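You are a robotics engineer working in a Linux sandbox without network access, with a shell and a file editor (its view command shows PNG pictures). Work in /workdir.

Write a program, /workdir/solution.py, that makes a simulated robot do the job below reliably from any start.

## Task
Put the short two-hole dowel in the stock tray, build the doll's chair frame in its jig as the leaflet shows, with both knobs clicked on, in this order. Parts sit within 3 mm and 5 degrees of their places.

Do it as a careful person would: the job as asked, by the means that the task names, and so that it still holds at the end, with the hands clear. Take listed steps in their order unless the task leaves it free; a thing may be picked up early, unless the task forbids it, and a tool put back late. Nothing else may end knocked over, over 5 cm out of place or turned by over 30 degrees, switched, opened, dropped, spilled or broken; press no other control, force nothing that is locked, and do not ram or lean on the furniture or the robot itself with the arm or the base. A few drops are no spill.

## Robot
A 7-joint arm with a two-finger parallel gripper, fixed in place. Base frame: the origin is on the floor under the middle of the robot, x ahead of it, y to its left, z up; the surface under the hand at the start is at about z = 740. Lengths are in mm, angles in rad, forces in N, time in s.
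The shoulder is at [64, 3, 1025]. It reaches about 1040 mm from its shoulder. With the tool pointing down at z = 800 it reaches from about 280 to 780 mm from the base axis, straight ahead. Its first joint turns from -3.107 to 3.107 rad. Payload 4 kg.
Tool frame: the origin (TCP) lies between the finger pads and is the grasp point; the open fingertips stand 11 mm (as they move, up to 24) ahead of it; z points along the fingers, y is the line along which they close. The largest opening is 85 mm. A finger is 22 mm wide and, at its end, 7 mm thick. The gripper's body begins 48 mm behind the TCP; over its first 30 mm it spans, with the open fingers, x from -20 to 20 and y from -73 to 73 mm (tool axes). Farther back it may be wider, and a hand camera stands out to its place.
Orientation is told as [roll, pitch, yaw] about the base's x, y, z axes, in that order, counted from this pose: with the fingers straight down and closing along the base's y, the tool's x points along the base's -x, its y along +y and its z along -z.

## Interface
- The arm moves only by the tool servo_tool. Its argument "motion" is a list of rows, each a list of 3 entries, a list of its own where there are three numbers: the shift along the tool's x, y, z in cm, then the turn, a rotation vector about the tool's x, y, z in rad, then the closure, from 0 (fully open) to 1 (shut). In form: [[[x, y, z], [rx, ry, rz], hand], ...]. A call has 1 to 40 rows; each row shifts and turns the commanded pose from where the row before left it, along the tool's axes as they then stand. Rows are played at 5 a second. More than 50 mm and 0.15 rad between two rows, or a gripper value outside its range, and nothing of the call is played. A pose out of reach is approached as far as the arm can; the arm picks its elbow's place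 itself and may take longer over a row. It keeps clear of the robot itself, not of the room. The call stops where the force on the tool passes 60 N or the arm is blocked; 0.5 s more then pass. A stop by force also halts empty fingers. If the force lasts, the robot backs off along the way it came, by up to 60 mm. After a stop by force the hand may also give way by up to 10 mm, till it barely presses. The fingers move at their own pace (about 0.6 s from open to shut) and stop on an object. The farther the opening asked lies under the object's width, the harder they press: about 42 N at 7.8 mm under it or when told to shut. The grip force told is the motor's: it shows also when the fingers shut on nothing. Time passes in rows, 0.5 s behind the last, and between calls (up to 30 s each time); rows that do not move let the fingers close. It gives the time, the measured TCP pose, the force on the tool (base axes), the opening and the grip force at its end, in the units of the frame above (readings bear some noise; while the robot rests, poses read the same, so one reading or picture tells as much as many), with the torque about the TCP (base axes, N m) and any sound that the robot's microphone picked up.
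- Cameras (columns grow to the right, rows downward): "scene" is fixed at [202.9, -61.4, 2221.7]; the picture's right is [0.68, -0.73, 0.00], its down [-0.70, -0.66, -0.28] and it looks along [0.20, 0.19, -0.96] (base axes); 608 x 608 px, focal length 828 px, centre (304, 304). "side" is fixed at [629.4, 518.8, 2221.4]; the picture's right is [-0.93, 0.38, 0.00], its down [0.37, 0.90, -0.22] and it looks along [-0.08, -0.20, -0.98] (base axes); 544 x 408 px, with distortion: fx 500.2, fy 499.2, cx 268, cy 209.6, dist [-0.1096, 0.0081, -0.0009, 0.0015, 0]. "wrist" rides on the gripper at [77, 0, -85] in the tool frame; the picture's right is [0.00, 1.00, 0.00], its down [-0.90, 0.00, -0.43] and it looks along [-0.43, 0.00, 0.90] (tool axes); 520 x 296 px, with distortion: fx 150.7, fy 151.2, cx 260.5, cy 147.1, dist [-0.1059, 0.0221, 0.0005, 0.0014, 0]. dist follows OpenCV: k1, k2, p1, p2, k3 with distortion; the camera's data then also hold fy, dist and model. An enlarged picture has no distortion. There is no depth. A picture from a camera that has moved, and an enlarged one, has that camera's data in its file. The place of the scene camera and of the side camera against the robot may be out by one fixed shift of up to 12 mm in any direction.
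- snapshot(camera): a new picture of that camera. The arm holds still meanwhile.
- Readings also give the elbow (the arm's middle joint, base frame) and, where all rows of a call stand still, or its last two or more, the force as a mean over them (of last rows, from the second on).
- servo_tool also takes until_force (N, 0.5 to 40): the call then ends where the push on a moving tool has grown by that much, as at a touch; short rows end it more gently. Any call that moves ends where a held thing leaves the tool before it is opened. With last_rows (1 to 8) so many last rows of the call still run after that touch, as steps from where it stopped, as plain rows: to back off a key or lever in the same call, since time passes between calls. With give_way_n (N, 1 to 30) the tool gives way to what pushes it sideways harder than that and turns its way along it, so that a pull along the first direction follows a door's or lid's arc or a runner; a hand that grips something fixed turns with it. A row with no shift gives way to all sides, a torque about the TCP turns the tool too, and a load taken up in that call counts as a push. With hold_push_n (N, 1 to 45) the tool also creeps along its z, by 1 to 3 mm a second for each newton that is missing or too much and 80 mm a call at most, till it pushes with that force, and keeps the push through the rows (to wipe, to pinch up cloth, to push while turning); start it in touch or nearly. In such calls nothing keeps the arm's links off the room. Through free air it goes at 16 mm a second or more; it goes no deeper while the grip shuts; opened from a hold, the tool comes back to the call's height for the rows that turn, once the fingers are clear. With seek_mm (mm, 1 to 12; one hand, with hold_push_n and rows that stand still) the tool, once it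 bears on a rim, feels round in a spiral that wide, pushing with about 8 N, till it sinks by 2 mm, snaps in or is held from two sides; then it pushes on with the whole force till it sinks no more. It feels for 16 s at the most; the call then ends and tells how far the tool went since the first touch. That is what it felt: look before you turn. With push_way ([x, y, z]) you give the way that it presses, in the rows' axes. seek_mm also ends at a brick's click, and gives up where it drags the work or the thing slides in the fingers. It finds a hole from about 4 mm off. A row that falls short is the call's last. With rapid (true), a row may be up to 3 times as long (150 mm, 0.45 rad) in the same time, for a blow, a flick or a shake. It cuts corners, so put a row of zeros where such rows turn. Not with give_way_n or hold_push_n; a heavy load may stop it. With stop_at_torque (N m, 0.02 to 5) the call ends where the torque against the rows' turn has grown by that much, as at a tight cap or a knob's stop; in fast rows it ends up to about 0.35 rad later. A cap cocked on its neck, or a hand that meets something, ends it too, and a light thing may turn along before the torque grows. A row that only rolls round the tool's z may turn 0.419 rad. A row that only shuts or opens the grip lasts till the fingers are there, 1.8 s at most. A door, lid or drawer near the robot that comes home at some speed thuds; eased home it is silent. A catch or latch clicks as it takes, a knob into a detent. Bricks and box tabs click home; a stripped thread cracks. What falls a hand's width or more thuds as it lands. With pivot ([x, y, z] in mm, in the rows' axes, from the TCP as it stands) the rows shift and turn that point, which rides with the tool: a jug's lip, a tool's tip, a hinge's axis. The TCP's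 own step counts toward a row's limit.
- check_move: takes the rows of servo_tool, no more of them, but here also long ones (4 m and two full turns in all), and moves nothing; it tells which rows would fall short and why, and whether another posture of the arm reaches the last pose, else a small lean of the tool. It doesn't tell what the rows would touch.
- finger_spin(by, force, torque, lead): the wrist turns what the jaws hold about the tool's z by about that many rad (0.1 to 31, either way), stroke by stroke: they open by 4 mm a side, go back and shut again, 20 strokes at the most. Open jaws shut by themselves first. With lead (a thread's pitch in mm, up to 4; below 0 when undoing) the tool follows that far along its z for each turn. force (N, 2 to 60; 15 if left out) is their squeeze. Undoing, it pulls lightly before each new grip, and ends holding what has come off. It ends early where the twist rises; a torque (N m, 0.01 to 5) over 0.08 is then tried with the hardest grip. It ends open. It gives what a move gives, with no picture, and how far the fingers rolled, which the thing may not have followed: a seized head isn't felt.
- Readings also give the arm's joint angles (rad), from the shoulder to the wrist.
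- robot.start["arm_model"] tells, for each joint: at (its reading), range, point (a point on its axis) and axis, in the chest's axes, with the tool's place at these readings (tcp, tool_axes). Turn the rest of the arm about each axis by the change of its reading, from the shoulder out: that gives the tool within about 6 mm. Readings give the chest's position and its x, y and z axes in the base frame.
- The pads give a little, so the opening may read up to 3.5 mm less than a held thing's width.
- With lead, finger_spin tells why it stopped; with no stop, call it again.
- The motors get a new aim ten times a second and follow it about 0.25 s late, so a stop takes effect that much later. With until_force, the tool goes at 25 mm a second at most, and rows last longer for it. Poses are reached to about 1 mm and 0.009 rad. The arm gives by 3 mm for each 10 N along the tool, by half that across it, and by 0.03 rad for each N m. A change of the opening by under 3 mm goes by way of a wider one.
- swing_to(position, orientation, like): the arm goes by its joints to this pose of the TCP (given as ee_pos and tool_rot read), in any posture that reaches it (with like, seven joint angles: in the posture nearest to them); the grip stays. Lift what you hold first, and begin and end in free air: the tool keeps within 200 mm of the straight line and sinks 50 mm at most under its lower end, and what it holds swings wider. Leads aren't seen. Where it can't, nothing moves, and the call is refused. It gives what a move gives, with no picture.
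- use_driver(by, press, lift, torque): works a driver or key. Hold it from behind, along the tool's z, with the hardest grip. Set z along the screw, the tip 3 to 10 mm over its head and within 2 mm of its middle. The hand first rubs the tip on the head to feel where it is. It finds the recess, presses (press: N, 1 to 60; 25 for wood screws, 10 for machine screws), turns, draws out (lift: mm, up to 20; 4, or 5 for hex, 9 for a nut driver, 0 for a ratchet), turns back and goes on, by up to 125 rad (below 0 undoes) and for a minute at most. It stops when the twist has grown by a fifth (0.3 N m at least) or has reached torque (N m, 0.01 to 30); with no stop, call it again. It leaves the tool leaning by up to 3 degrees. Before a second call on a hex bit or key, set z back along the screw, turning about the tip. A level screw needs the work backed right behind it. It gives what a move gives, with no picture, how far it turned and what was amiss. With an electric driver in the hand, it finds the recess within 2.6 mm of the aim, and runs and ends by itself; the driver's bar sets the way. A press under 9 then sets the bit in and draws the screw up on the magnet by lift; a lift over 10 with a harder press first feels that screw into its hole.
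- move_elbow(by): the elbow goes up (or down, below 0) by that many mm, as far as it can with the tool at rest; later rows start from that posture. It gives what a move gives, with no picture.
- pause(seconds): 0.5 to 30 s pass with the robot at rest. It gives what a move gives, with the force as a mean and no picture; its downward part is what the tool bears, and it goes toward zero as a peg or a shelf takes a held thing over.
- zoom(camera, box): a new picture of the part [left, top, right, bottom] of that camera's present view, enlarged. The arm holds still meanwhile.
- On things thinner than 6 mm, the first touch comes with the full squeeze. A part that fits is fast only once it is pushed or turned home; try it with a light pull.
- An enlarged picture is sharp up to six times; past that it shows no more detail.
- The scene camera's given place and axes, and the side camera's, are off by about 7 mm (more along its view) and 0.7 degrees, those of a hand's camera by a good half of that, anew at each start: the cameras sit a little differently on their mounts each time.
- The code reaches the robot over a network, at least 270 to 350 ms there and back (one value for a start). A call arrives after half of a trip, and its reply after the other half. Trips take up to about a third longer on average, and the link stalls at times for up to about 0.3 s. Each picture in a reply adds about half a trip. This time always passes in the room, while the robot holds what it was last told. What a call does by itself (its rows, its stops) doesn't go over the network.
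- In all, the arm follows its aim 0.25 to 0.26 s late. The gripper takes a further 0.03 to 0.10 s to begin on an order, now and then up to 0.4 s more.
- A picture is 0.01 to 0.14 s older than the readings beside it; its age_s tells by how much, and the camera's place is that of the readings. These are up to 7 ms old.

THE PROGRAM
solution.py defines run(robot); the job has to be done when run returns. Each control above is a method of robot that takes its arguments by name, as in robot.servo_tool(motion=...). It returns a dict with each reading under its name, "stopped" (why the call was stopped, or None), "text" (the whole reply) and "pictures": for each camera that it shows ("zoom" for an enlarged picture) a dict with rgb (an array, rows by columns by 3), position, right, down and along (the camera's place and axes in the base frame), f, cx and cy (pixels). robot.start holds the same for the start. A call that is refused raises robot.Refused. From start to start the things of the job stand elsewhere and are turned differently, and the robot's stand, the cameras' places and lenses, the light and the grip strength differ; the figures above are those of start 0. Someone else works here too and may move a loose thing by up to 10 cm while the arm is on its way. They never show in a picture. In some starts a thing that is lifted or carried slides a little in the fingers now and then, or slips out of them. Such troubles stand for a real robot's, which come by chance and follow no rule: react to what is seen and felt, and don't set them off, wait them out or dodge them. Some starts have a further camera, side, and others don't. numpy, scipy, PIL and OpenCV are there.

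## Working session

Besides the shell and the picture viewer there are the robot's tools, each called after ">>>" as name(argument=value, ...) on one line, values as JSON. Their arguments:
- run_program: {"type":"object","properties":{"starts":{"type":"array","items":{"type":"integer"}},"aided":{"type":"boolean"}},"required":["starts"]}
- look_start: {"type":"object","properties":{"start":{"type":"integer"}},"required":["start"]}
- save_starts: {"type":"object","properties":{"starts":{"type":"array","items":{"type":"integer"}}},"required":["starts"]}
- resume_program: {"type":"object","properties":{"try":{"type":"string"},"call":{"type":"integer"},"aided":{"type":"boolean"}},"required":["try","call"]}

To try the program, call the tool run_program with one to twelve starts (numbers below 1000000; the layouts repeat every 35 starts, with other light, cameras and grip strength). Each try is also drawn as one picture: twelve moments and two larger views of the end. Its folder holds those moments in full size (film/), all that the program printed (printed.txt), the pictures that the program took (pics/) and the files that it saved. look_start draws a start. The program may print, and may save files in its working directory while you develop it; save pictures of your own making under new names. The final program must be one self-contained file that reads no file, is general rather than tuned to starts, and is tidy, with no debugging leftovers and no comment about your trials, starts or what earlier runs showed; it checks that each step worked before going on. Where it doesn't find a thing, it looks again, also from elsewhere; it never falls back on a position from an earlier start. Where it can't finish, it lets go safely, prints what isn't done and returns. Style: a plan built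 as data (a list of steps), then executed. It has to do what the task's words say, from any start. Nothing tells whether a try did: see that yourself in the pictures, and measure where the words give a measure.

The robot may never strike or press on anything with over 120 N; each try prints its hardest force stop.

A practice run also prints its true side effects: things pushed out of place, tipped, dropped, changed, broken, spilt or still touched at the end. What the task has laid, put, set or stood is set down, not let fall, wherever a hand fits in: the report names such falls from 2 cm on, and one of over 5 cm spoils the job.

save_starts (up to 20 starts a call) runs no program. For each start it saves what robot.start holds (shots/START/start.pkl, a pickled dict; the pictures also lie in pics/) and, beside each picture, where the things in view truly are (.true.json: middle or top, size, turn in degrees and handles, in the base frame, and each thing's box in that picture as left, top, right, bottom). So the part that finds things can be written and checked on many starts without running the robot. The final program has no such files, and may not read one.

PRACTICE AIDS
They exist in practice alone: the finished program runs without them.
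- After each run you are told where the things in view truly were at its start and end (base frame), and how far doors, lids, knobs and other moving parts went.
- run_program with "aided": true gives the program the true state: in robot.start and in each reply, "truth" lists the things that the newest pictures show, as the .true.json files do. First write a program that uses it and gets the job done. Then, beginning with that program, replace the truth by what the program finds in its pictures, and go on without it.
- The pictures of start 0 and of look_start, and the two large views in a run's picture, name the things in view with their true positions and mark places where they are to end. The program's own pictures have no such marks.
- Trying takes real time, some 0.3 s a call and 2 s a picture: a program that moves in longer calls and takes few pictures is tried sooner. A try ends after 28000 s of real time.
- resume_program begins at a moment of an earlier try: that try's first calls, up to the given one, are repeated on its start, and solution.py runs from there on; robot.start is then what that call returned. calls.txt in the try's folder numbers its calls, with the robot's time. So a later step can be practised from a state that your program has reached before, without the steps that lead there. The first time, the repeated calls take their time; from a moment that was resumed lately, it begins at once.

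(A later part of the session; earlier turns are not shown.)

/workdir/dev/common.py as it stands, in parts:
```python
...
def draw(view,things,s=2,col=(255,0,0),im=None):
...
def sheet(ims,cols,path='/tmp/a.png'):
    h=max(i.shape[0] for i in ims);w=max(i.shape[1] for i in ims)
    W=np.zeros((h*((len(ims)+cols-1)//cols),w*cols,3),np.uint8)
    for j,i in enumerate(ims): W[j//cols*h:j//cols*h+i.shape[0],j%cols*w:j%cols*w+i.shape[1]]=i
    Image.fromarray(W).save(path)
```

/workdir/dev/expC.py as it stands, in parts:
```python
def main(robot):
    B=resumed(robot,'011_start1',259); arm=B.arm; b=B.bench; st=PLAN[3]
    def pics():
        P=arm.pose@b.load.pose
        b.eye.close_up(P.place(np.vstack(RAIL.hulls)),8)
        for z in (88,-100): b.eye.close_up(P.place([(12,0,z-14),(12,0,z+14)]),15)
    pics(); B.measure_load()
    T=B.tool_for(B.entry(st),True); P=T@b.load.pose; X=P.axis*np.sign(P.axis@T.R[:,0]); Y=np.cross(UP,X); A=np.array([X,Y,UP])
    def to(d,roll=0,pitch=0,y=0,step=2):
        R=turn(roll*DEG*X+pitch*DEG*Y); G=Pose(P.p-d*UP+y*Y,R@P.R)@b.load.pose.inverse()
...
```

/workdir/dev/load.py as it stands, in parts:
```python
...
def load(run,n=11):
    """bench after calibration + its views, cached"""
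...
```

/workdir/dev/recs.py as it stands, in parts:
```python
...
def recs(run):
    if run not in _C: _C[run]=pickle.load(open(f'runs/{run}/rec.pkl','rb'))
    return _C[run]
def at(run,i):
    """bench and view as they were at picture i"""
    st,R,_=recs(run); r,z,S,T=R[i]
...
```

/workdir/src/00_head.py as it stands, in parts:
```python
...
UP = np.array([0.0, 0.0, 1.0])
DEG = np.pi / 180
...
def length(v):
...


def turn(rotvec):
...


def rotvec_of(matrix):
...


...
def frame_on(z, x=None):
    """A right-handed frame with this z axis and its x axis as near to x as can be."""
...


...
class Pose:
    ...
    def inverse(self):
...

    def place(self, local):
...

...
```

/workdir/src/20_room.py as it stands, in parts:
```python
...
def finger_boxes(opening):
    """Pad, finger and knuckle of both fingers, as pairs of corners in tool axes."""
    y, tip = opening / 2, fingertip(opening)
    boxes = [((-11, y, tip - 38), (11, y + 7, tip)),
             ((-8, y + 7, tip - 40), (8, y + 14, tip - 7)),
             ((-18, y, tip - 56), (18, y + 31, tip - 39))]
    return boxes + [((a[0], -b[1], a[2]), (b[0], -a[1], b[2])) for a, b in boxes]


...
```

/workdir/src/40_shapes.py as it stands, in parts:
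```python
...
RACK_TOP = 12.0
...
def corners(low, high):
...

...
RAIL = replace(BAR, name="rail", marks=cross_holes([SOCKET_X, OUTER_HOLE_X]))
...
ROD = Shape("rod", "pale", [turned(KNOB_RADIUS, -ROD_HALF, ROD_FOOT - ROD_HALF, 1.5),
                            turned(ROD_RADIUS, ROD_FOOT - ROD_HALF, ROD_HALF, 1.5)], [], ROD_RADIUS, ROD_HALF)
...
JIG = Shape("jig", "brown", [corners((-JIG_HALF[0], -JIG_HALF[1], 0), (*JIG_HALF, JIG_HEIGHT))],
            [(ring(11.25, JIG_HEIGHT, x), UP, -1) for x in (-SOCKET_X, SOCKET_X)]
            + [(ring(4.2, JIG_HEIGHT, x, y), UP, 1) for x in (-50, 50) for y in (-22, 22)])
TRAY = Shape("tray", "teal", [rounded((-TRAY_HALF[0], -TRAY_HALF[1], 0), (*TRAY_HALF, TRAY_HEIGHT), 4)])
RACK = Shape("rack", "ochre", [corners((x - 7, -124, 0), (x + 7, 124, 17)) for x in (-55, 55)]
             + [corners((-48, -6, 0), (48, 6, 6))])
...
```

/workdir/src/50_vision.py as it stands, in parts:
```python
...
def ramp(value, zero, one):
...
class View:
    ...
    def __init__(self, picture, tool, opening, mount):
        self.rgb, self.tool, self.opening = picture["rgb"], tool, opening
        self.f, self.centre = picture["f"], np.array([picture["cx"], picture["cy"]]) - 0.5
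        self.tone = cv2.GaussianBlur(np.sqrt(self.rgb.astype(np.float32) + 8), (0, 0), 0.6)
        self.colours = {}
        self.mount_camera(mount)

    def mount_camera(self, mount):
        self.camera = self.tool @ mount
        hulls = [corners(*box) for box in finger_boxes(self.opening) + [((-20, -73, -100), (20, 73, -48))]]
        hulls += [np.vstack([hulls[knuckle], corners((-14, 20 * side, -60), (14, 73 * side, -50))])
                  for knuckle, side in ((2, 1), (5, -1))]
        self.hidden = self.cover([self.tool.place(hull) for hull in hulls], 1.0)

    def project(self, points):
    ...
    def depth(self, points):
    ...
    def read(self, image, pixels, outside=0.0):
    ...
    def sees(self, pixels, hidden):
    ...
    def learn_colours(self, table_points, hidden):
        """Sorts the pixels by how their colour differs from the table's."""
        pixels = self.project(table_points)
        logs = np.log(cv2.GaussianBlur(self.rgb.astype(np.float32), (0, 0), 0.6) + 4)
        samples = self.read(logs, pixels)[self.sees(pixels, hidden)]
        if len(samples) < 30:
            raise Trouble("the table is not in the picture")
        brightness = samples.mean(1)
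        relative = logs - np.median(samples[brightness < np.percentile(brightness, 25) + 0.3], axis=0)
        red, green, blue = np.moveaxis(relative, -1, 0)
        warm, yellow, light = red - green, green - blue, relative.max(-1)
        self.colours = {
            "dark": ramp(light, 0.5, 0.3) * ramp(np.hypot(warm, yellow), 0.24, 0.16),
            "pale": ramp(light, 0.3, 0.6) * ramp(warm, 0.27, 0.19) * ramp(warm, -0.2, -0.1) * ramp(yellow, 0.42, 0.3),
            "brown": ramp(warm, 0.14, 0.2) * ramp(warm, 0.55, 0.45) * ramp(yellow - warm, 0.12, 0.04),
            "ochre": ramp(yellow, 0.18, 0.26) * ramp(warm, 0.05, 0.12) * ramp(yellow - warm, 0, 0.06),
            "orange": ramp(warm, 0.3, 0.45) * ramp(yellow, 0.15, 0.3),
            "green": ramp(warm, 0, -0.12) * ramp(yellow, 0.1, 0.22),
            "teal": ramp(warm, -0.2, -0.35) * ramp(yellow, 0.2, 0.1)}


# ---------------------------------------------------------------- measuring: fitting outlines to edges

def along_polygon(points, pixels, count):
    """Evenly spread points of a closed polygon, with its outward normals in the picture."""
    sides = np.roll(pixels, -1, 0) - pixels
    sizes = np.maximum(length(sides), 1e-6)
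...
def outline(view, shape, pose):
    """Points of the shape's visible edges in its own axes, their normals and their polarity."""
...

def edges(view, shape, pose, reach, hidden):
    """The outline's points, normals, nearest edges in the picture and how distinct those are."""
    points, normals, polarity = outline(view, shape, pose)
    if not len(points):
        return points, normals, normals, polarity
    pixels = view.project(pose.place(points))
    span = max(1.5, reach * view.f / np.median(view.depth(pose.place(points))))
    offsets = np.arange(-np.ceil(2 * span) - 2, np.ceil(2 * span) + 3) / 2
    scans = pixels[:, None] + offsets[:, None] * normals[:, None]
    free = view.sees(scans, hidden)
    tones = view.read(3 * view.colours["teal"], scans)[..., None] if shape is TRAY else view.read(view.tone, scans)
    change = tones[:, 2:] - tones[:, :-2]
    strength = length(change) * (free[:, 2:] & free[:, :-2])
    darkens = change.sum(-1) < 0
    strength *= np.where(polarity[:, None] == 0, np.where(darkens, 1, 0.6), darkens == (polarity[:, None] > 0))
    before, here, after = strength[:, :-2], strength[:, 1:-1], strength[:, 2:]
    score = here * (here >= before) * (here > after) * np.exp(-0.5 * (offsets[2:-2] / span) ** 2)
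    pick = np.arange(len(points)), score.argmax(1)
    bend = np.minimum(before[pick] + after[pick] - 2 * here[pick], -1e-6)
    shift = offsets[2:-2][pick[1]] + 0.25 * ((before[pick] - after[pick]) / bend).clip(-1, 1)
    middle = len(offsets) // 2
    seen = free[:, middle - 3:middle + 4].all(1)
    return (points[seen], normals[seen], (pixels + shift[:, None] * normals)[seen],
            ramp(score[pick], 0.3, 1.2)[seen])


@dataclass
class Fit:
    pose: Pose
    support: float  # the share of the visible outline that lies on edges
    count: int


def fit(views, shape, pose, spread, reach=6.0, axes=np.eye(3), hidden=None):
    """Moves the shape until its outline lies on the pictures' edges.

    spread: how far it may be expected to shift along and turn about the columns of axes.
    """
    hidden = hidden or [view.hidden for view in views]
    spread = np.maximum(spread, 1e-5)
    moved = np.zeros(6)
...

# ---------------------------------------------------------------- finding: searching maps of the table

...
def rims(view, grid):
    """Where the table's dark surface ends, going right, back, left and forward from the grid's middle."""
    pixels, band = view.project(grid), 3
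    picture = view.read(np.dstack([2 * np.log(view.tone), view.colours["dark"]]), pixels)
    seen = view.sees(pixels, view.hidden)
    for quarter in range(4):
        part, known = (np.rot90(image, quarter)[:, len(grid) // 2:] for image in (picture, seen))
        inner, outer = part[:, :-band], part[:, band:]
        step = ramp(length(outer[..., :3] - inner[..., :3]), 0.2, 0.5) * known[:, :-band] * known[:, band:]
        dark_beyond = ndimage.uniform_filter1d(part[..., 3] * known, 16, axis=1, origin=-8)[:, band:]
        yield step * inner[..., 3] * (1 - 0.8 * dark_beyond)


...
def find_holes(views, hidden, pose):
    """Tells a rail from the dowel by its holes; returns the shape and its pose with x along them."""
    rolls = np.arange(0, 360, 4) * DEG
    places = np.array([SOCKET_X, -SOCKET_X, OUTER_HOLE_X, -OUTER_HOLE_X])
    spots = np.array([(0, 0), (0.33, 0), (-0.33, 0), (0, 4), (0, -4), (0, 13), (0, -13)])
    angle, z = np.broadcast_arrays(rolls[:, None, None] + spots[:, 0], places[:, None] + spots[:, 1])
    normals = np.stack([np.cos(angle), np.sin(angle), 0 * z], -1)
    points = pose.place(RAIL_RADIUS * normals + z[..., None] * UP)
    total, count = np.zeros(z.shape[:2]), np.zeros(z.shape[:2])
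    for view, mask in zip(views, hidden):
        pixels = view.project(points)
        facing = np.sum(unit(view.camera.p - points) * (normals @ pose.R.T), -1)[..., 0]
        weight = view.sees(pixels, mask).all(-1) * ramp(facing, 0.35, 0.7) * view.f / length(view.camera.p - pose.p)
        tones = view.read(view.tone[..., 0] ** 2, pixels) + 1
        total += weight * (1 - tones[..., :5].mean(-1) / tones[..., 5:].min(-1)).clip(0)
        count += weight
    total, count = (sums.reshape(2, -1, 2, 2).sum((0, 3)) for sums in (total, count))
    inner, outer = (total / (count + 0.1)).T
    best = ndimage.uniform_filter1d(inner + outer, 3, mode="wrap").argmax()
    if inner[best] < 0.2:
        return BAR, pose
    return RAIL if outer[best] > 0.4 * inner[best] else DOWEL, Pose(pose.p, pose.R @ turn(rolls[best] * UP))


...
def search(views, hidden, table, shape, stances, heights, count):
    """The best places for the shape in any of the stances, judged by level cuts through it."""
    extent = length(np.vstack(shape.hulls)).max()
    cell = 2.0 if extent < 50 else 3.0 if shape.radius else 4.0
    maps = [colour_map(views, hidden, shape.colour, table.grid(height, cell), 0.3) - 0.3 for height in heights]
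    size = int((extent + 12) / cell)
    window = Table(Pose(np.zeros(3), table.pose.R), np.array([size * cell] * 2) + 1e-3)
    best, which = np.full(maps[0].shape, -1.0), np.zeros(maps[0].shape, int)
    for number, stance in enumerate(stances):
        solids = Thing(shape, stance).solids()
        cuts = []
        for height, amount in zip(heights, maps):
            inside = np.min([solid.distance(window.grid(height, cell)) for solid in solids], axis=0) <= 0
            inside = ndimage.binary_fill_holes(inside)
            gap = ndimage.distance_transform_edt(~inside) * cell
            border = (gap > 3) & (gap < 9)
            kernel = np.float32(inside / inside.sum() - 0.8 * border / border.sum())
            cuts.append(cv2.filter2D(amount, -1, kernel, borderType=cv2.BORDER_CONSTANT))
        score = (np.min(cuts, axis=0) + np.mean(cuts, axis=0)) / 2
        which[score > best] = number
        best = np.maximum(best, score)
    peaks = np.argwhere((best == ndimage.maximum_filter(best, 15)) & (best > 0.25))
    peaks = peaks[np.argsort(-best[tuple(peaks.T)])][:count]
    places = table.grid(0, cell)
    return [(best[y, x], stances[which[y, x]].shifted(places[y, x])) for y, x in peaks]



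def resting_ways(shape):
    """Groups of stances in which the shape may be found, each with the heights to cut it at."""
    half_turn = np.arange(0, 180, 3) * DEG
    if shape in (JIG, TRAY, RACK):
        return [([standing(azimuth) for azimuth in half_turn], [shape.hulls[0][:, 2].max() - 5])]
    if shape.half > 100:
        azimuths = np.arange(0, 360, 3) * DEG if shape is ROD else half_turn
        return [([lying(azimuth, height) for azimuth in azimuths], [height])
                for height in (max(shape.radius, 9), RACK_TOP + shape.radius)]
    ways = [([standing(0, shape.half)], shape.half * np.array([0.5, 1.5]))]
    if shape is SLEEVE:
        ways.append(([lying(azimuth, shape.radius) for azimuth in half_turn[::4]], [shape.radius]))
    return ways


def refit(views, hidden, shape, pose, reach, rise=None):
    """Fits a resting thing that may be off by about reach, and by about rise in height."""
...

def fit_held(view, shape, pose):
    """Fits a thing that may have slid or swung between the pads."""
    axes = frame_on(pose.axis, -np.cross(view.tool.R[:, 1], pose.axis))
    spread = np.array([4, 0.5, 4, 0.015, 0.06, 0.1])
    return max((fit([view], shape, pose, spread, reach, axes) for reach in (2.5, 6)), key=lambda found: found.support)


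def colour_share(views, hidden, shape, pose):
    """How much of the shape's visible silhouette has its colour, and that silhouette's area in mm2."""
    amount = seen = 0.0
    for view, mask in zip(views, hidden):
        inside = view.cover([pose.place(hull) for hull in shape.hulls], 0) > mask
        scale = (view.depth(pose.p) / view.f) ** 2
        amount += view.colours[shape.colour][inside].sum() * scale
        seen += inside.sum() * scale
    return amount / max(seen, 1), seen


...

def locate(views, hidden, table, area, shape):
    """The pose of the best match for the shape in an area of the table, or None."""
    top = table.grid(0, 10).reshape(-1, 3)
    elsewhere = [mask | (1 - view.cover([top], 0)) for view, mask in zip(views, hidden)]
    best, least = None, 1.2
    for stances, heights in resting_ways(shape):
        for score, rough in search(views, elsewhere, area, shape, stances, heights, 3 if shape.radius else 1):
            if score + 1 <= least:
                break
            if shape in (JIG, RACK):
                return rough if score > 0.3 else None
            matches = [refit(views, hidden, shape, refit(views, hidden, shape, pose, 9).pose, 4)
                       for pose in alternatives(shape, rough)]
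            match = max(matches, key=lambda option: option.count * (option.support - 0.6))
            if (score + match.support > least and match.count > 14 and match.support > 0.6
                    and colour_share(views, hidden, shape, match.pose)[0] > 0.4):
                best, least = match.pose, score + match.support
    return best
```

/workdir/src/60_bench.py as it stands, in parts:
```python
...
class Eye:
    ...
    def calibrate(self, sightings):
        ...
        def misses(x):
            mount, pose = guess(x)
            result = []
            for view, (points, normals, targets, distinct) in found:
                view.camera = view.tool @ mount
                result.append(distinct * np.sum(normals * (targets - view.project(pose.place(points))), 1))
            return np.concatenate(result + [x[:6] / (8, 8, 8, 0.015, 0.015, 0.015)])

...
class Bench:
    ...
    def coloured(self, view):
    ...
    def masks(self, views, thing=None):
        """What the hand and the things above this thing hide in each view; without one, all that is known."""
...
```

View /tmp/a.png

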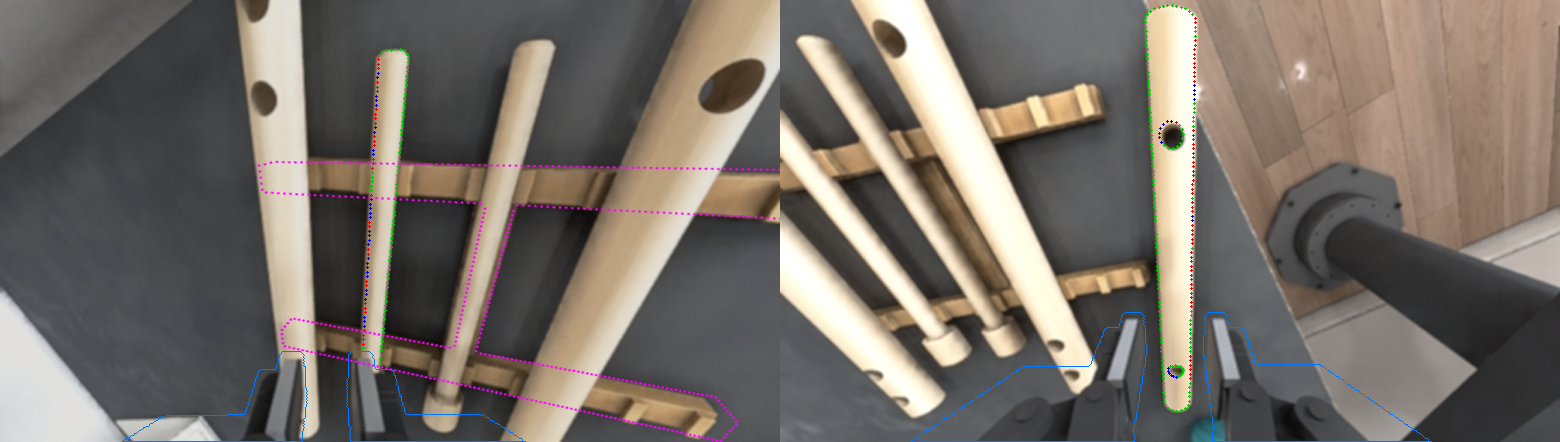

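```bash
cd /workdir; python - <<'EOF'
s=open('src/50_vision.py').read()
s=s.replace('''        self.tone = cv2.GaussianBlur(np.sqrt(self.rgb.astype(np.float32) + 8), (0, 0), 0.6)
''','''        self.light = cv2.GaussianBlur(self.rgb.astype(np.float32) + 8, (0, 0), 0.6)
''')
s=s.replace('''corners((-14, 20 * side, -60), (14, 73 * side, -50))''','''corners((-14, 20 * side, -60), (14, 73 * side, -52))''')
s=s.replace('''[((-20, -73, -100), (20, 73, -48))]''','''[((-20, -73, -100), (20, 73, -51))]''')
s=s.replace("np.dstack([2 * np.log(view.tone), ","np.dstack([np.log(view.light), ")
s=s.replace("view.read(view.tone[..., 0] ** 2, pixels) + 1","view.read(view.light[..., 0], pixels) + 1")
s=s.replace("logs = np.log(cv2.GaussianBlur(self.rgb.astype(np.float32), (0, 0), 0.6) + 4)","logs = np.log(self.light - 4)")
a=s.index('def edges('); b=s.index('# ---------------------------------------------------------------- finding')
s=s[:a]+'''def edges(view, shape, pose, reach, hidden):
    """The outline's points and normals, and the nearest edges: place, distinctness, +1 if bright inside."""
    points, normals, polarity = outline(view, shape, pose)
    if not len(points):
        return points, normals, normals, polarity, polarity
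    pixels = view.project(pose.place(points))
    span = max(2.0, reach * view.f / np.median(view.depth(pose.place(points))))
    offsets = np.arange(-np.ceil(2 * span) - 2, np.ceil(2 * span) + 3) / 2
    scans = pixels[:, None] + offsets[:, None] * normals[:, None]
    free = view.sees(scans, hidden)
    if shape is TRAY:
        tones = view.read(3 * view.colours["teal"], scans)[..., None]
    else:
        tones = view.read(view.light, scans, outside=128.0)
        tones /= 2 * np.sqrt(tones.mean(1, keepdims=True))
    change = tones[:, 2:] - tones[:, :-2]
    strength = length(change) * (free[:, 2:] & free[:, :-2])
    darkens = change.sum(-1) < 0
    strength *= np.where(polarity[:, None] == 0, np.where(darkens, 1, 0.6), darkens == (polarity[:, None] > 0))
    before, here, after = strength[:, :-2], strength[:, 1:-1], strength[:, 2:]
    score = here * (here >= before) * (here > after) * np.exp(-0.5 * (offsets[2:-2] / span) ** 2)
    pick = np.arange(len(points)), score.argmax(1)
    bend = np.minimum(before[pick] + after[pick] - 2 * here[pick], -1e-6)
    shift = offsets[2:-2][pick[1]] + 0.25 * ((before[pick] - after[pick]) / bend).clip(-1, 1)
    middle = len(offsets) // 2
    seen = free[:, middle - 3:middle + 4].all(1)
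    return (points[seen], normals[seen], (pixels + shift[:, None] * normals)[seen],
            ramp(score[pick], 0.3, 1.2)[seen], np.where(darkens[:, 1:-1][pick], 1.0, -1.0)[seen])


@dataclass
class Fit:
    pose: Pose
    support: float  # the share of the visible outline that lies on edges
    count: int


def fit(views, shape, pose, spread, reach=6.0, axes=np.eye(3), hidden=None):
    """Moves the shape until its outline lies on the pictures' edges.

    spread: how far it may be expected to shift along and turn about the columns of axes.
    What is bright may also look swollen in each view, by a fraction of a pixel.
    """
    hidden = hidden or [view.hidden for view in views]
    spread = np.append(np.maximum(spread, 1e-5), np.full(len(views), SWELL))
    moved = np.zeros(len(spread))
    for window in np.geomspace(reach, min(reach, 0.7), 6):
        found = [edges(view, shape, pose, window, mask) for view, mask in zip(views, hidden)]
        if sum(len(points) for points, *_ in found) < 10:
            return Fit(pose, 0.0, 0)
        for _ in range(3):
            rows, misses, weights, agree = [], [], [], []
            for number, (view, (points, normals, targets, distinct, bright)) in enumerate(zip(views, found)):
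                world = pose.place(points)
                local = view.camera.local(world)
                scale = view.f / local[:, 2]
                push = np.column_stack([normals, -np.sum(normals * local[:, :2], 1) / local[:, 2]])
                push = scale[:, None] * push @ view.camera.R.T
                swell = bright[:, None] * np.eye(len(views))[number]
                miss = np.sum(normals * (targets - view.project(world)), 1) - swell @ moved[6:]
                tolerance = np.maximum(0.35 * window * scale, 0.8)
                rows.append(np.hstack([push @ axes, np.cross(world - pose.p, push) @ axes, swell]))
                misses.append(miss)
                weights.append(distinct / (1 + (miss / tolerance) ** 2) ** 2 / (2 * tolerance) ** 2)
                agree.append((distinct > 0.3) & (np.abs(miss) < np.maximum(0.7 * scale, 1.3)))
            rows, misses, weights = np.vstack(rows), np.concatenate(misses), np.concatenate(weights)
            step = np.linalg.solve(rows.T * weights @ rows + np.diag(spread ** -2),
                                   rows.T * weights @ misses - moved / spread ** 2)
            moved += step
            pose = Pose(pose.p + axes @ step[:3], turn(axes @ step[3:6]) @ pose.R)
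    agree = np.concatenate(agree)
    fit.swell = moved[6:]
    return Fit(pose, agree.mean(), len(agree))


'''+s[b:]
s=s.replace('''# ---------------------------------------------------------------- measuring: fitting outlines to edges
''','''# ---------------------------------------------------------------- measuring: fitting outlines to edges

SWELL = 0.5

''')
open('src/50_vision.py','w').write(s)
s=open('src/20_room.py').read()
s=s.replace("((-18, y, tip - 56), (18, y + 31, tip - 39))]","((-18, y + 1.5, tip - 56), (18, y + 31, tip - 39))]")
open('src/20_room.py','w').write(s)
s=open('src/60_bench.py').read()
s=s.replace("for view, (points, normals, targets, distinct) in found:","for view, (points, normals, targets, distinct, _) in found:")
open('src/60_bench.py','w').write(s)
EOF
cat >> dev/recs.py <<'EOF'
def show(v,shape,pose,hid=None,s=1.5,w=0.7):
    im=draw(v,[],s); P,n,t,d,_=edges(v,shape,pose,w,v.hidden if hid is None else hid); u=v.project(pose.place(P)); miss=np.sum(n*(t-u),1)
    for a,m,k in zip((u+.5)*s-.5,miss,d): cv2.circle(im,tuple(a.round().astype(int)),1,(0,0,255) if k<=.3 else (0,200,0) if abs(m)<1.5 else (255,0,0),-1)
    return im
def measured(run):
    import re
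    L=open(f'runs/{run}/log.txt').read().split('\n'); out=[]
    for a,b in zip(L,L[1:]):
        m=re.search(r'> measure +<(.*?) \[(.*?)\]',a)
        if m and 'rec' in b: out.append((int(b.split()[-1]),m[1],np.array(m[2].split(),float)))
    return out
NAME={'tray':'tray inside','rack':'rest','rod':'rod','sleeve':'sleeve','knob':'end knob','orange bead':'bead','green bead':'bead','rail':'four','dowel':'two','rail or dowel':'hole'}
def err(T,shape,p):
    T=[t for t in T or [] if NAME.get(shape.name,'?') in t['name']]
    return min((p-t.get('centre',t.get('top')) for t in T),key=length).round(1) if T else None
EOF
cat > /tmp/t.py <<'EOF'
exec(open('/workdir/dev/recs.py').read())
for run in ('011_start1','014_start1'):
  for i,n,p in measured(run):
    b,v=at(run,i); t=min(b.things,key=lambda t:length(t.pose.p-p))
    if t.fixed or t.shape.name!=n: continue
    if t.shape is TRAY: b.coloured(v)
    f=refit([v],b.masks([v],t),t.shape,t.pose,4,.3); print(i,n,round(f.support,2),f.count,fit.swell,round(v.f/length(v.camera.p-p),1),err(b.truth,t.shape,f.pose.p))
b,_=at('011_start1',11); V=[]
for i in range(11):
    v=at('011_start1',i)[1]; v.mount_camera(b.eye.mount); V.append(v)
T=b.things; b.things=T[:2]
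for v in V: b.coloured(v)
b.things=T; h=b.masks(V)
print([t.shape.name for t in T],[(s,p.p) for s,p in search(V,h,b.table,RACK,*resting_ways(RACK)[0],3)])
sheet([V[i].rgb for i in (0,9,10)]+[np.uint8(255*V[i].colours['ochre']*(1-h[i]))[...,None].repeat(3,2) for i in (0,9,10)],3)
EOF
python /tmp/t.py
```

```text
12 dowel 0.97 223 [0.54] 0.9 [ 0.1 -0.4 -1. ]
17 dowel 0.99 223 [0.44] 1.0 [-0.2  0.6  0.1]
18 tray 0.66 102 [0.37] 0.9 [ 0.7  1.2 -5. ]
22 rod 1.0 142 [0.61] 1.2 [-0.5  0.8 -0.3]
27 rod 1.0 142 [0.62] 1.2 [-0.4  0.7 -0.4]
32 rod 1.0 140 [0.58] 1.2 [-0.6  1.   0.9]
37 rod 1.0 139 [0.44] 1.2 [-1.1  1.   2.8]
43 rod 0.96 146 [0.42] 1.2 [-0.2  0.4  0.3]
53 rail 1.0 225 [0.56] 0.9 [ 0.2  0.3 -1.1]
63 orange bead 1.0 186 [-0.14] 4.2 [ 0.3 -0.2  1.6]
69 orange bead 1.0 186 [-0.01] 4.2 [ 0.2 -0.2  1.2]
75 sleeve 1.0 196 [-0.34] 4.2 [-0.3  0.   0.3]
81 sleeve 1.0 197 [-0.45] 4.3 [0.4 0.2 0.8]
87 green bead 1.0 181 [0.08] 4.3 [-0.4  0.1  0.5]
93 green bead 1.0 183 [0.53] 4.5 [ 0.2 -0.1 -1.2]
99 rail 0.99 212 [0.51] 0.9 [ 0.4 -0.4 -0.4]
103 knob 0.99 122 [-0.47] 4.5 [ 0.4 -0.1 -0.3]
106 knob 0.89 121 [-0.51] 4.5 [ 0.8 -0.4  0.4]
17 knob 1.0 122 [-0.59] 4.5 [-0.1  0.7  0.4]
22 knob 1.0 122 [-0.51] 4.5 [ 0.   0.  -0.3]
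['leaflet', 'jig', 'tray', 'rail', 'rail', 'dowel', 'rod', 'rod', 'orange bead', 'orange bead', 'green bead', 'green bead', 'sleeve', 'sleeve', 'knob', 'knob'] [(np.float64(0.339924693107605), array([752.71, -26.35, 740.04]))]
```

View /tmp/a.png

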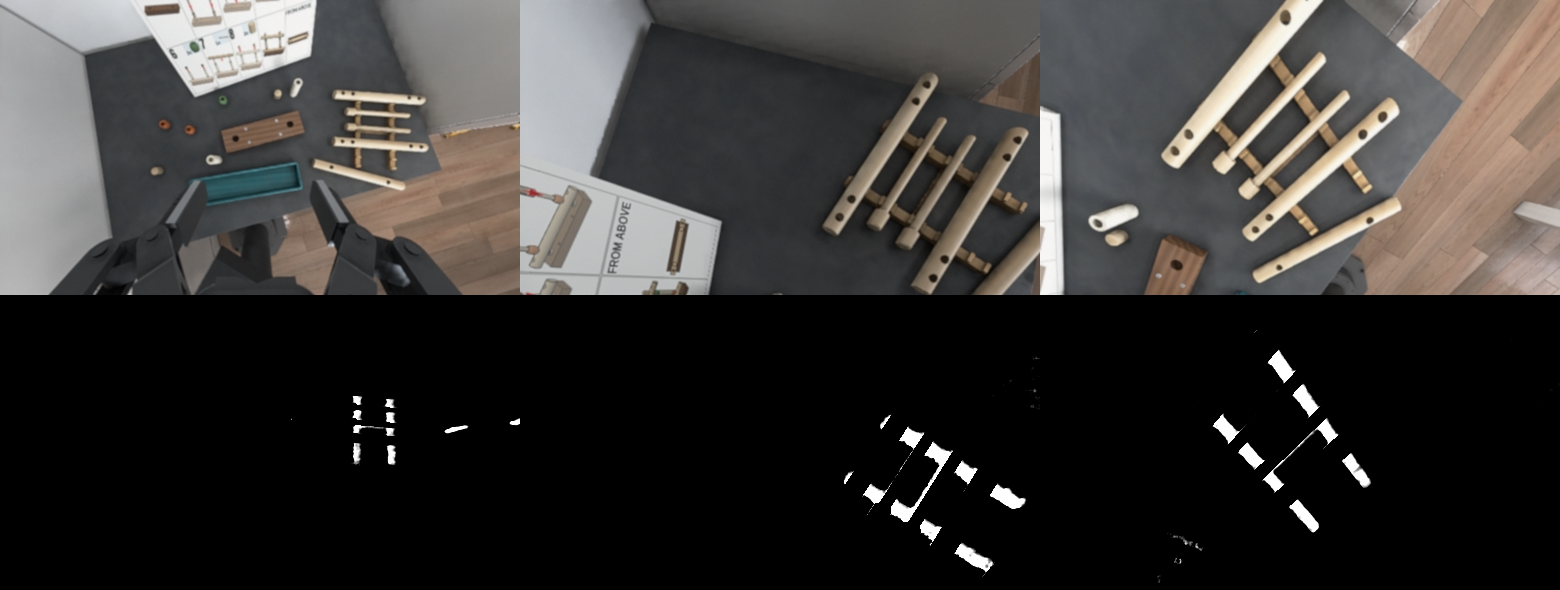

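```bash
cd /workdir; python - <<'EOF'
s=open('src/50_vision.py').read()
s=s.replace('''    if shape is TRAY:
        tones = view.read(3 * view.colours["teal"], scans)[..., None]''','''    if shape in (TRAY, RACK):
        tones = view.read(3 * view.colours[shape.colour], scans)[..., None]''')
s=s.replace("& (best > 0.25))","& (best > 0.15))")
s=s.replace('''            if shape in (JIG, RACK):
                return rough if score > 0.3 else None
''','''            if shape is JIG:
                return rough if score > 0.3 else None
            if shape is RACK:
                return refit(views, hidden, shape, rough, 6).pose
''')
s=s.replace('''            if score + 1 <= least:
''','''            if score + 1 <= least and shape is not RACK:
''')
s=s.replace('''                best, least = match.pose, score + match.support
    return best''','''                best, least = match.pose, score + match.support
    return best and at_rest(views, hidden, table, shape, best)
''')
s=s.replace('''def locate(views''','''def at_rest(views, hidden, table, shape, pose):
    """The pose made exact in height and lean, if it is nearly that of a thing on the table or the rack."""
    if not shape.radius:
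        return pose
    upright = abs(pose.axis[2]) > 0.9
    rests = [shape.half] if upright else [RACK_TOP + shape.radius] + [shape.radius] * (shape is not ROD)
    for height in table.pose.p[2] + np.array(rests):
        if abs(pose.p[2] - height) + (0 if upright else abs(pose.axis[2]) * shape.half) < 3.5:
            axis = UP * pose.axis if upright else pose.axis * (1 - UP)
            exact = Pose(np.append(pose.p[:2], height), frame_on(axis, pose.R[:, 0]))
            return refit(views, hidden, shape, exact, 3, rise=0).pose
    return pose


def locate(views''')
a=s.index('def fit_held('); b=s.index('def colour_share')
s=s[:a]+'''def fit_held(views, shape, pose):
    """Fits a thing between the pads. It is taken to have slid or swung only if that fits clearly better."""
    axes = frame_on(pose.axis, -np.cross(views[0].tool.R[:, 1], pose.axis))
    steady = fit(views, shape, pose, np.array([0.4, 0.3, 0.6, 0.003, 0.006, 0.08]), 1.5, axes)
    if steady.support > 0.93:
        return steady
    starts = [Pose(pose.p + slide * pose.axis + sag * axes[:, 0], turn(swing * axes[:, 1]) @ pose.R)
              for slide, sag, swing in [(0, 0, 0), (0, 5, 0), (0, -5, 0), (0, 0, 0.12), (0, 0, -0.12)]
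              + [(slide, 0, 0) for slide in (5, -5, 11, -11, 18, -18)]]
    loose = np.array([2.5, 0.3, 4, 0.003, 0.06, 0.15])
    moved = max((fit(views, shape, start, loose, 4, axes) for start in starts),
                key=lambda found: found.count * (found.support - 0.4))
    return moved if moved.support > steady.support + 0.06 else steady


'''+s[b:]
s=s.replace("\n\n\n\ndef resting_ways","\n\n\ndef resting_ways")
open('src/50_vision.py','w').write(s)
EOF
cat >> dev/recs.py <<'EOF'
def held(run,ids,prior=None,draw_it=True):
    b,_=at(run,ids[0]); V=[at(run,i)[1] for i in ids]; P=b.arm.pose@(prior or b.load.pose); t0=time.time()
    f=fit_held(V,b.load.shape,P); G0=b.arm.pose.inverse()@P; G=b.arm.pose.inverse()@f.pose
    w=rotvec_of(G.R@G0.R.T)/DEG
    print(run,ids,b.load.shape.name,'sup %.2f n%d'%(f.support,f.count),'dp(tool)',G.p-G0.p,'swing %.1f roll %.1f'%(w[1],w@G0.axis),'p',G.p,'err',err(b.truth,b.load.shape,f.pose.p),'%.1fs'%(time.time()-t0))
    return [show(v,b.load.shape,f.pose,s=1) for v in V]
EOF
cat > /tmp/t.py <<'EOF'
exec(open('/workdir/dev/recs.py').read())
ims=[]
for ids in ((0,1),(2,3),(4,5),(8,9),(10,11),(12,13),(14,15),(16,17)): I=held('013_start1',ids); ims+=I*(ids[0] in(12,16))
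ims+=held('014_start1',(0,1,2))
for i in (18,19,23,24): I=held('014_start1',(i,)); ims+=I*(i in(18,19))
for i in (19,38,64,70,76,82,88,94,100): 
    if at('011_start1',i)[0].load: I=held('011_start1',(i,)); ims+=I*(i in(64,76,88))
sheet(ims,3)
EOF
python /tmp/t.py
```

```text
013_start1 (0, 1) rod sup 0.81 n206 dp(tool) [0.25 0.19 0.13] swing 0.2 roll -0.5 p [-9.58  0.19 20.88] err None 1.3s
013_start1 (2, 3) rod sup 0.81 n206 dp(tool) [0.3  0.06 0.13] swing 0.1 roll -0.1 p [-9.53  0.06 20.88] err None 1.3s
013_start1 (4, 5) rod sup 0.79 n209 dp(tool) [ 0.04  0.13 -0.16] swing -0.3 roll -0.9 p [-9.79  0.13 20.59] err None 1.4s
013_start1 (8, 9) rod sup 0.82 n210 dp(tool) [-0.01  0.16 -0.21] swing -0.3 roll -1.2 p [-9.83  0.16 20.54] err None 1.5s
013_start1 (10, 11) rod sup 0.88 n206 dp(tool) [-0.07  0.21 -0.22] swing -0.3 roll -0.9 p [-9.9   0.21 20.53] err None 1.4s
013_start1 (12, 13) rod sup 0.89 n212 dp(tool) [-0.43  0.2  -0.56] swing -0.8 roll -1.2 p [-10.25   0.2   20.18] err None 1.3s
013_start1 (14, 15) rod sup 0.72 n215 dp(tool) [-0.29  0.02 -0.54] swing -0.7 roll -1.3 p [-10.11   0.02  20.2 ] err None 1.6s
013_start1 (16, 17) rod sup 0.81 n217 dp(tool) [-0.19 -0.04 -0.42] swing -0.5 roll -1.3 p [-10.02  -0.04  20.33] err None 2.3s
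014_start1 (0, 1, 2) rail sup 0.90 n363 dp(tool) [-0.08  0.34 -0.88] swing -0.3 roll -3.9 p [ 0.29  0.34 18.54] err [-0.   0.3  0.1] 3.3s
014_start1 (18,) knob sup 0.92 n91 dp(tool) [-1.6   0.11  1.79] swing -1.9 roll -0.1 p [-2.44  0.11 18.17] err [-0.5 -0.1 -2.3] 0.5s
014_start1 (19,) knob sup 0.65 n95 dp(tool) [-1.5   0.01 -1.57] swing 2.4 roll 0.8 p [-4.06  0.15 16.73] err [-2.  -1.9 -6.9] 0.5s
014_start1 (23,) knob sup 0.71 n93 dp(tool) [-3.51  0.08  3.92] swing 3.3 roll -0.9 p [-4.    0.08 20.78] err [-0.9  1.2 -4.9] 0.5s
014_start1 (24,) knob sup 0.57 n96 dp(tool) [ 1.92 -0.02 -6.88] swing -2.1 roll -0.4 p [ 0.19  0.14 11.55] err [-0.  -0.3 -1.9] 0.5s
011_start1 (19,) dowel sup 1.00 n89 dp(tool) [0.18 0.34 0.09] swing 0.2 roll -1.5 p [34.77  0.34 13.81] err [ 0.2 -0.3  0.7] 0.1s
011_start1 (38,) rod sup 0.91 n134 dp(tool) [-2.1   0.28  1.69] swing 0.8 roll 2.4 p [ 8.45  0.28 15.67] err [-0.5 -1.6 -1.6] 1.1s
011_start1 (64,) orange bead sup 0.77 n181 dp(tool) [-0.59  0.14  0.37] swing 0.1 roll -0.8 p [-5.67  0.14 17.64] err [ 0.1 -0.5  1.3] 1.2s
011_start1 (70,) orange bead sup 0.79 n180 dp(tool) [-0.38  0.2   0.4 ] swing 0.2 roll 0.1 p [-4.29  0.2  18.21] err [-0.7 -0.2  0.3] 0.6s
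011_start1 (76,) sleeve sup 0.98 n141 dp(tool) [-0.17  0.44  0.73] swing -0.1 roll 0.0 p [-6.02  0.44 15.8 ] err [-0.1 -0.5 -1.2] 0.0s
011_start1 (82,) sleeve sup 0.95 n134 dp(tool) [-0.58  0.32  0.4 ] swing 0.1 roll -0.1 p [-5.8   0.32 15.83] err [ 0.3 -0.3 -0.9] 0.1s
011_start1 (88,) green bead sup 0.76 n184 dp(tool) [ 0.01  0.17 -0.03] swing -0.1 roll -0.4 p [-4.47  0.17 18.15] err [-0.1  0.1  0.1] 0.9s
011_start1 (94,) green bead sup 0.87 n179 dp(tool) [ 1.04  0.11 -8.28] swing -0.6 roll 0.5 p [-2.63  0.11  9.21] err [0.  1.1 1.5] 0.7s
011_start1 (100,) rail sup 0.98 n170 dp(tool) [-0.83  0.17  2.21] swing 1.1 roll -15.6 p [-1.29  0.17 11.6 ] err [ 1.1 -0.4 -2.3] 0.7s
```

View /tmp/a.png

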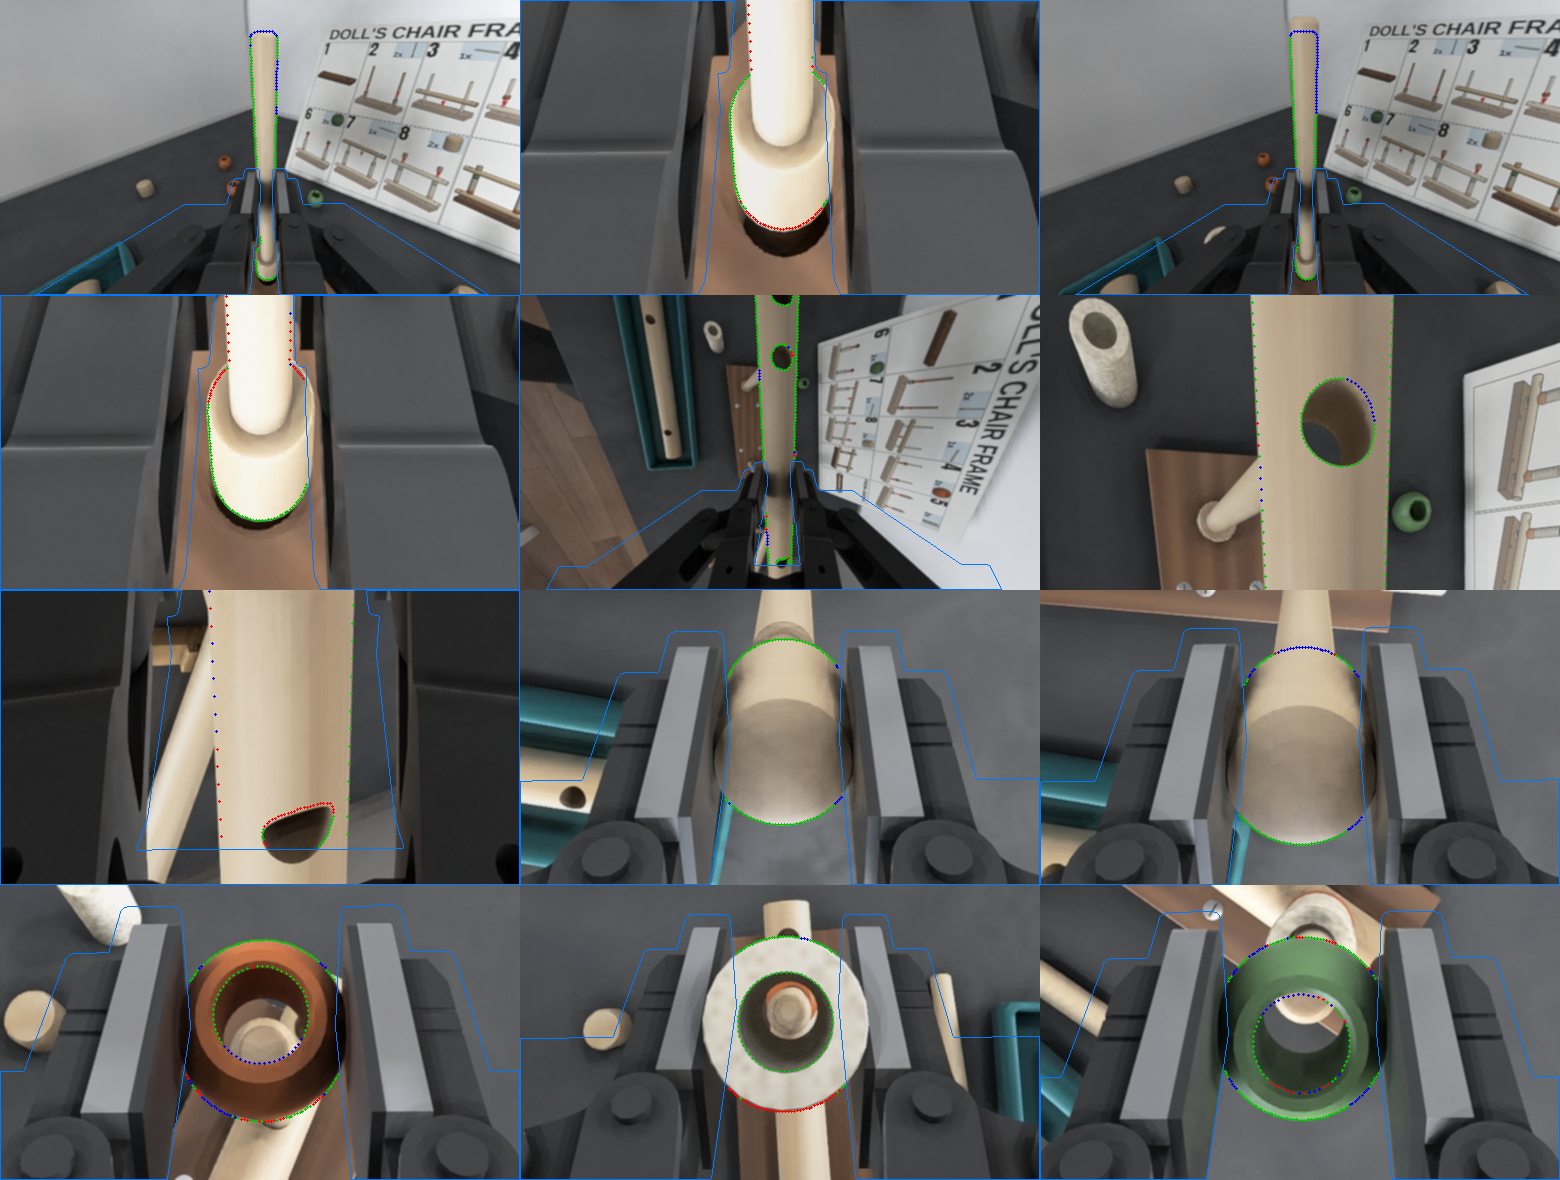

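```bash
cd /workdir; python - <<'EOF'
s=open('src/50_vision.py').read()
s=s.replace('''
SWELL = 0.5

''','')
s=s.replace('''    spread = np.append(np.maximum(spread, 1e-5), np.full(len(views), SWELL))
''','''    swells = [np.hypot(0.5, 0.2 * view.f / length(pose.p - view.camera.p)) for view in views]
    spread = np.append(np.maximum(spread, 1e-5), swells)
''')
s=s.replace("weights.append(distinct / (1 + (miss / tolerance) ** 2) ** 2 / (2 * tolerance) ** 2)",
"weights.append(distinct / (1 + (miss / tolerance) ** 2) ** 2 / (2 * tolerance) ** 2)")
s=s.replace('''        tones /= 2 * np.sqrt(tones.mean(1, keepdims=True))
''','''        tones /= 2 * np.sqrt(tones.mean((1, 2), keepdims=True))
        tones += 1.5 * (tones - tones.mean(2, keepdims=True))  # differences of hue count for more
''')
open('src/50_vision.py','w').write(s)
EOF
cat >> /tmp/t.py <<'EOF'
b,v=at('014_start1',0); V=[at('014_start1',i)[1] for i in (0,1,2)]; old=at('014_start1',4)[0].load.pose
for vs in (V,V[:2],V[1:]):
    f=fit_held(vs,RAIL,b.arm.pose@b.load.pose); P=b.arm.pose@old; X=P.axis*np.sign(P.axis@b.arm.pose.R[:,0]); w=rotvec_of(P.R@f.pose.R.T)/DEG
    print('needed roll',w@X,'pitch',w@np.cross(UP,X),f.support,fit.swell)
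EOF
python /tmp/t.py
```

```text
013_start1 (0, 1) rod sup 0.94 n204 dp(tool) [0.17 0.22 0.15] swing 0.2 roll -0.4 p [-9.65  0.22 20.9 ] err None 0.1s
013_start1 (2, 3) rod sup 0.91 n206 dp(tool) [ 0.22 -0.04  0.19] swing 0.1 roll 0.2 p [-9.6  -0.04 20.94] err None 1.3s
013_start1 (4, 5) rod sup 0.96 n209 dp(tool) [-0.15  0.06 -0.08] swing -0.2 roll -0.7 p [-9.98  0.06 20.67] err None 0.1s
013_start1 (8, 9) rod sup 0.95 n210 dp(tool) [-0.26  0.19 -0.14] swing -0.2 roll -1.1 p [-10.08   0.19  20.61] err None 0.1s
013_start1 (10, 11) rod sup 0.96 n207 dp(tool) [-0.28  0.24 -0.17] swing -0.2 roll -0.9 p [-10.1    0.24  20.58] err None 0.1s
013_start1 (12, 13) rod sup 0.97 n212 dp(tool) [-0.6   0.25 -0.6 ] swing -0.8 roll -1.6 p [-10.43   0.25  20.14] err None 0.1s
013_start1 (14, 15) rod sup 0.87 n214 dp(tool) [-0.29  0.1  -0.43] swing -0.6 roll -1.2 p [-10.11   0.1   20.32] err None 1.2s
013_start1 (16, 17) rod sup 0.92 n214 dp(tool) [-0.22  0.05 -0.31] swing -0.4 roll -1.5 p [-10.04   0.05  20.44] err None 1.5s
014_start1 (0, 1, 2) rail sup 0.90 n360 dp(tool) [-0.08  0.26 -1.06] swing -0.4 roll -4.0 p [ 0.28  0.26 18.36] err [-0.1  0.2  0.2] 2.3s
014_start1 (18,) knob sup 0.99 n89 dp(tool) [-0.22  0.14  0.26] swing -0.1 roll 0.0 p [-1.06  0.14 16.63] err [ 0.1  0.6 -0.5] 0.0s
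014_start1 (19,) knob sup 0.75 n95 dp(tool) [-1.64 -0.02 -1.4 ] swing 2.2 roll 0.5 p [-4.21  0.12 16.89] err [-2.1 -2.  -7.1] 0.5s
014_start1 (23,) knob sup 0.82 n91 dp(tool) [-0.1   0.16  0.33] swing -0.1 roll -0.1 p [-0.59  0.16 17.19] err [ 0.5 -0.6 -0.5] 0.5s
014_start1 (24,) knob sup 0.70 n96 dp(tool) [ 1.86 -0.02 -6.81] swing -2.1 roll -0.7 p [ 0.13  0.14 11.62] err [-0.  -0.3 -2. ] 0.5s
011_start1 (19,) dowel sup 1.00 n89 dp(tool) [0.16 0.34 0.09] swing 0.2 roll -1.6 p [34.75  0.34 13.81] err [ 0.2 -0.3  0.7] 0.0s
011_start1 (38,) rod sup 0.93 n134 dp(tool) [-2.1   0.28  1.66] swing 0.8 roll 2.6 p [ 8.44  0.28 15.64] err [-0.5 -1.6 -1.6] 0.5s
011_start1 (64,) orange bead sup 0.85 n181 dp(tool) [-0.59  0.15  0.32] swing 0.1 roll -0.9 p [-5.68  0.15 17.6 ] err [ 0.  -0.5  1.3] 0.7s
011_start1 (70,) orange bead sup 0.87 n180 dp(tool) [-0.39  0.21  0.39] swing 0.2 roll 0.3 p [-4.3   0.21 18.2 ] err [-0.7 -0.2  0.3] 0.7s
011_start1 (76,) sleeve sup 0.98 n141 dp(tool) [-0.17  0.44  0.79] swing -0.1 roll 0.3 p [-6.02  0.44 15.86] err [-0.1 -0.6 -1.2] 0.0s
011_start1 (82,) sleeve sup 0.95 n134 dp(tool) [-0.6   0.27  0.56] swing 0.1 roll -1.3 p [-5.82  0.27 15.99] err [ 0.4 -0.3 -1. ] 0.0s
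011_start1 (88,) green bead sup 0.86 n184 dp(tool) [ 0.03  0.18 -0.03] swing -0.1 roll -0.4 p [-4.44  0.18 18.15] err [-0.   0.1  0.1] 0.6s
011_start1 (94,) green bead sup 0.92 n180 dp(tool) [ 0.9   0.12 -8.15] swing -0.6 roll 0.1 p [-2.77  0.12  9.34] err [-0.   1.   1.4] 0.6s
011_start1 (100,) rail sup 0.98 n170 dp(tool) [-0.83  0.17  2.25] swing 1.1 roll -15.5 p [-1.29  0.17 11.63] err [ 1.1 -0.4 -2.3] 0.7s
needed roll 0.9550311487944882 pitch -0.5346583126412378 0.9027777777777778 [0.27 0.14 0.49]
needed roll 0.8697698131602439 pitch -0.024460941202186913 0.8707482993197279 [0.33 0.26]
needed roll 0.8702447767825756 pitch -0.41502983628033846 0.8695652173913043 [0.21 0.61]
```

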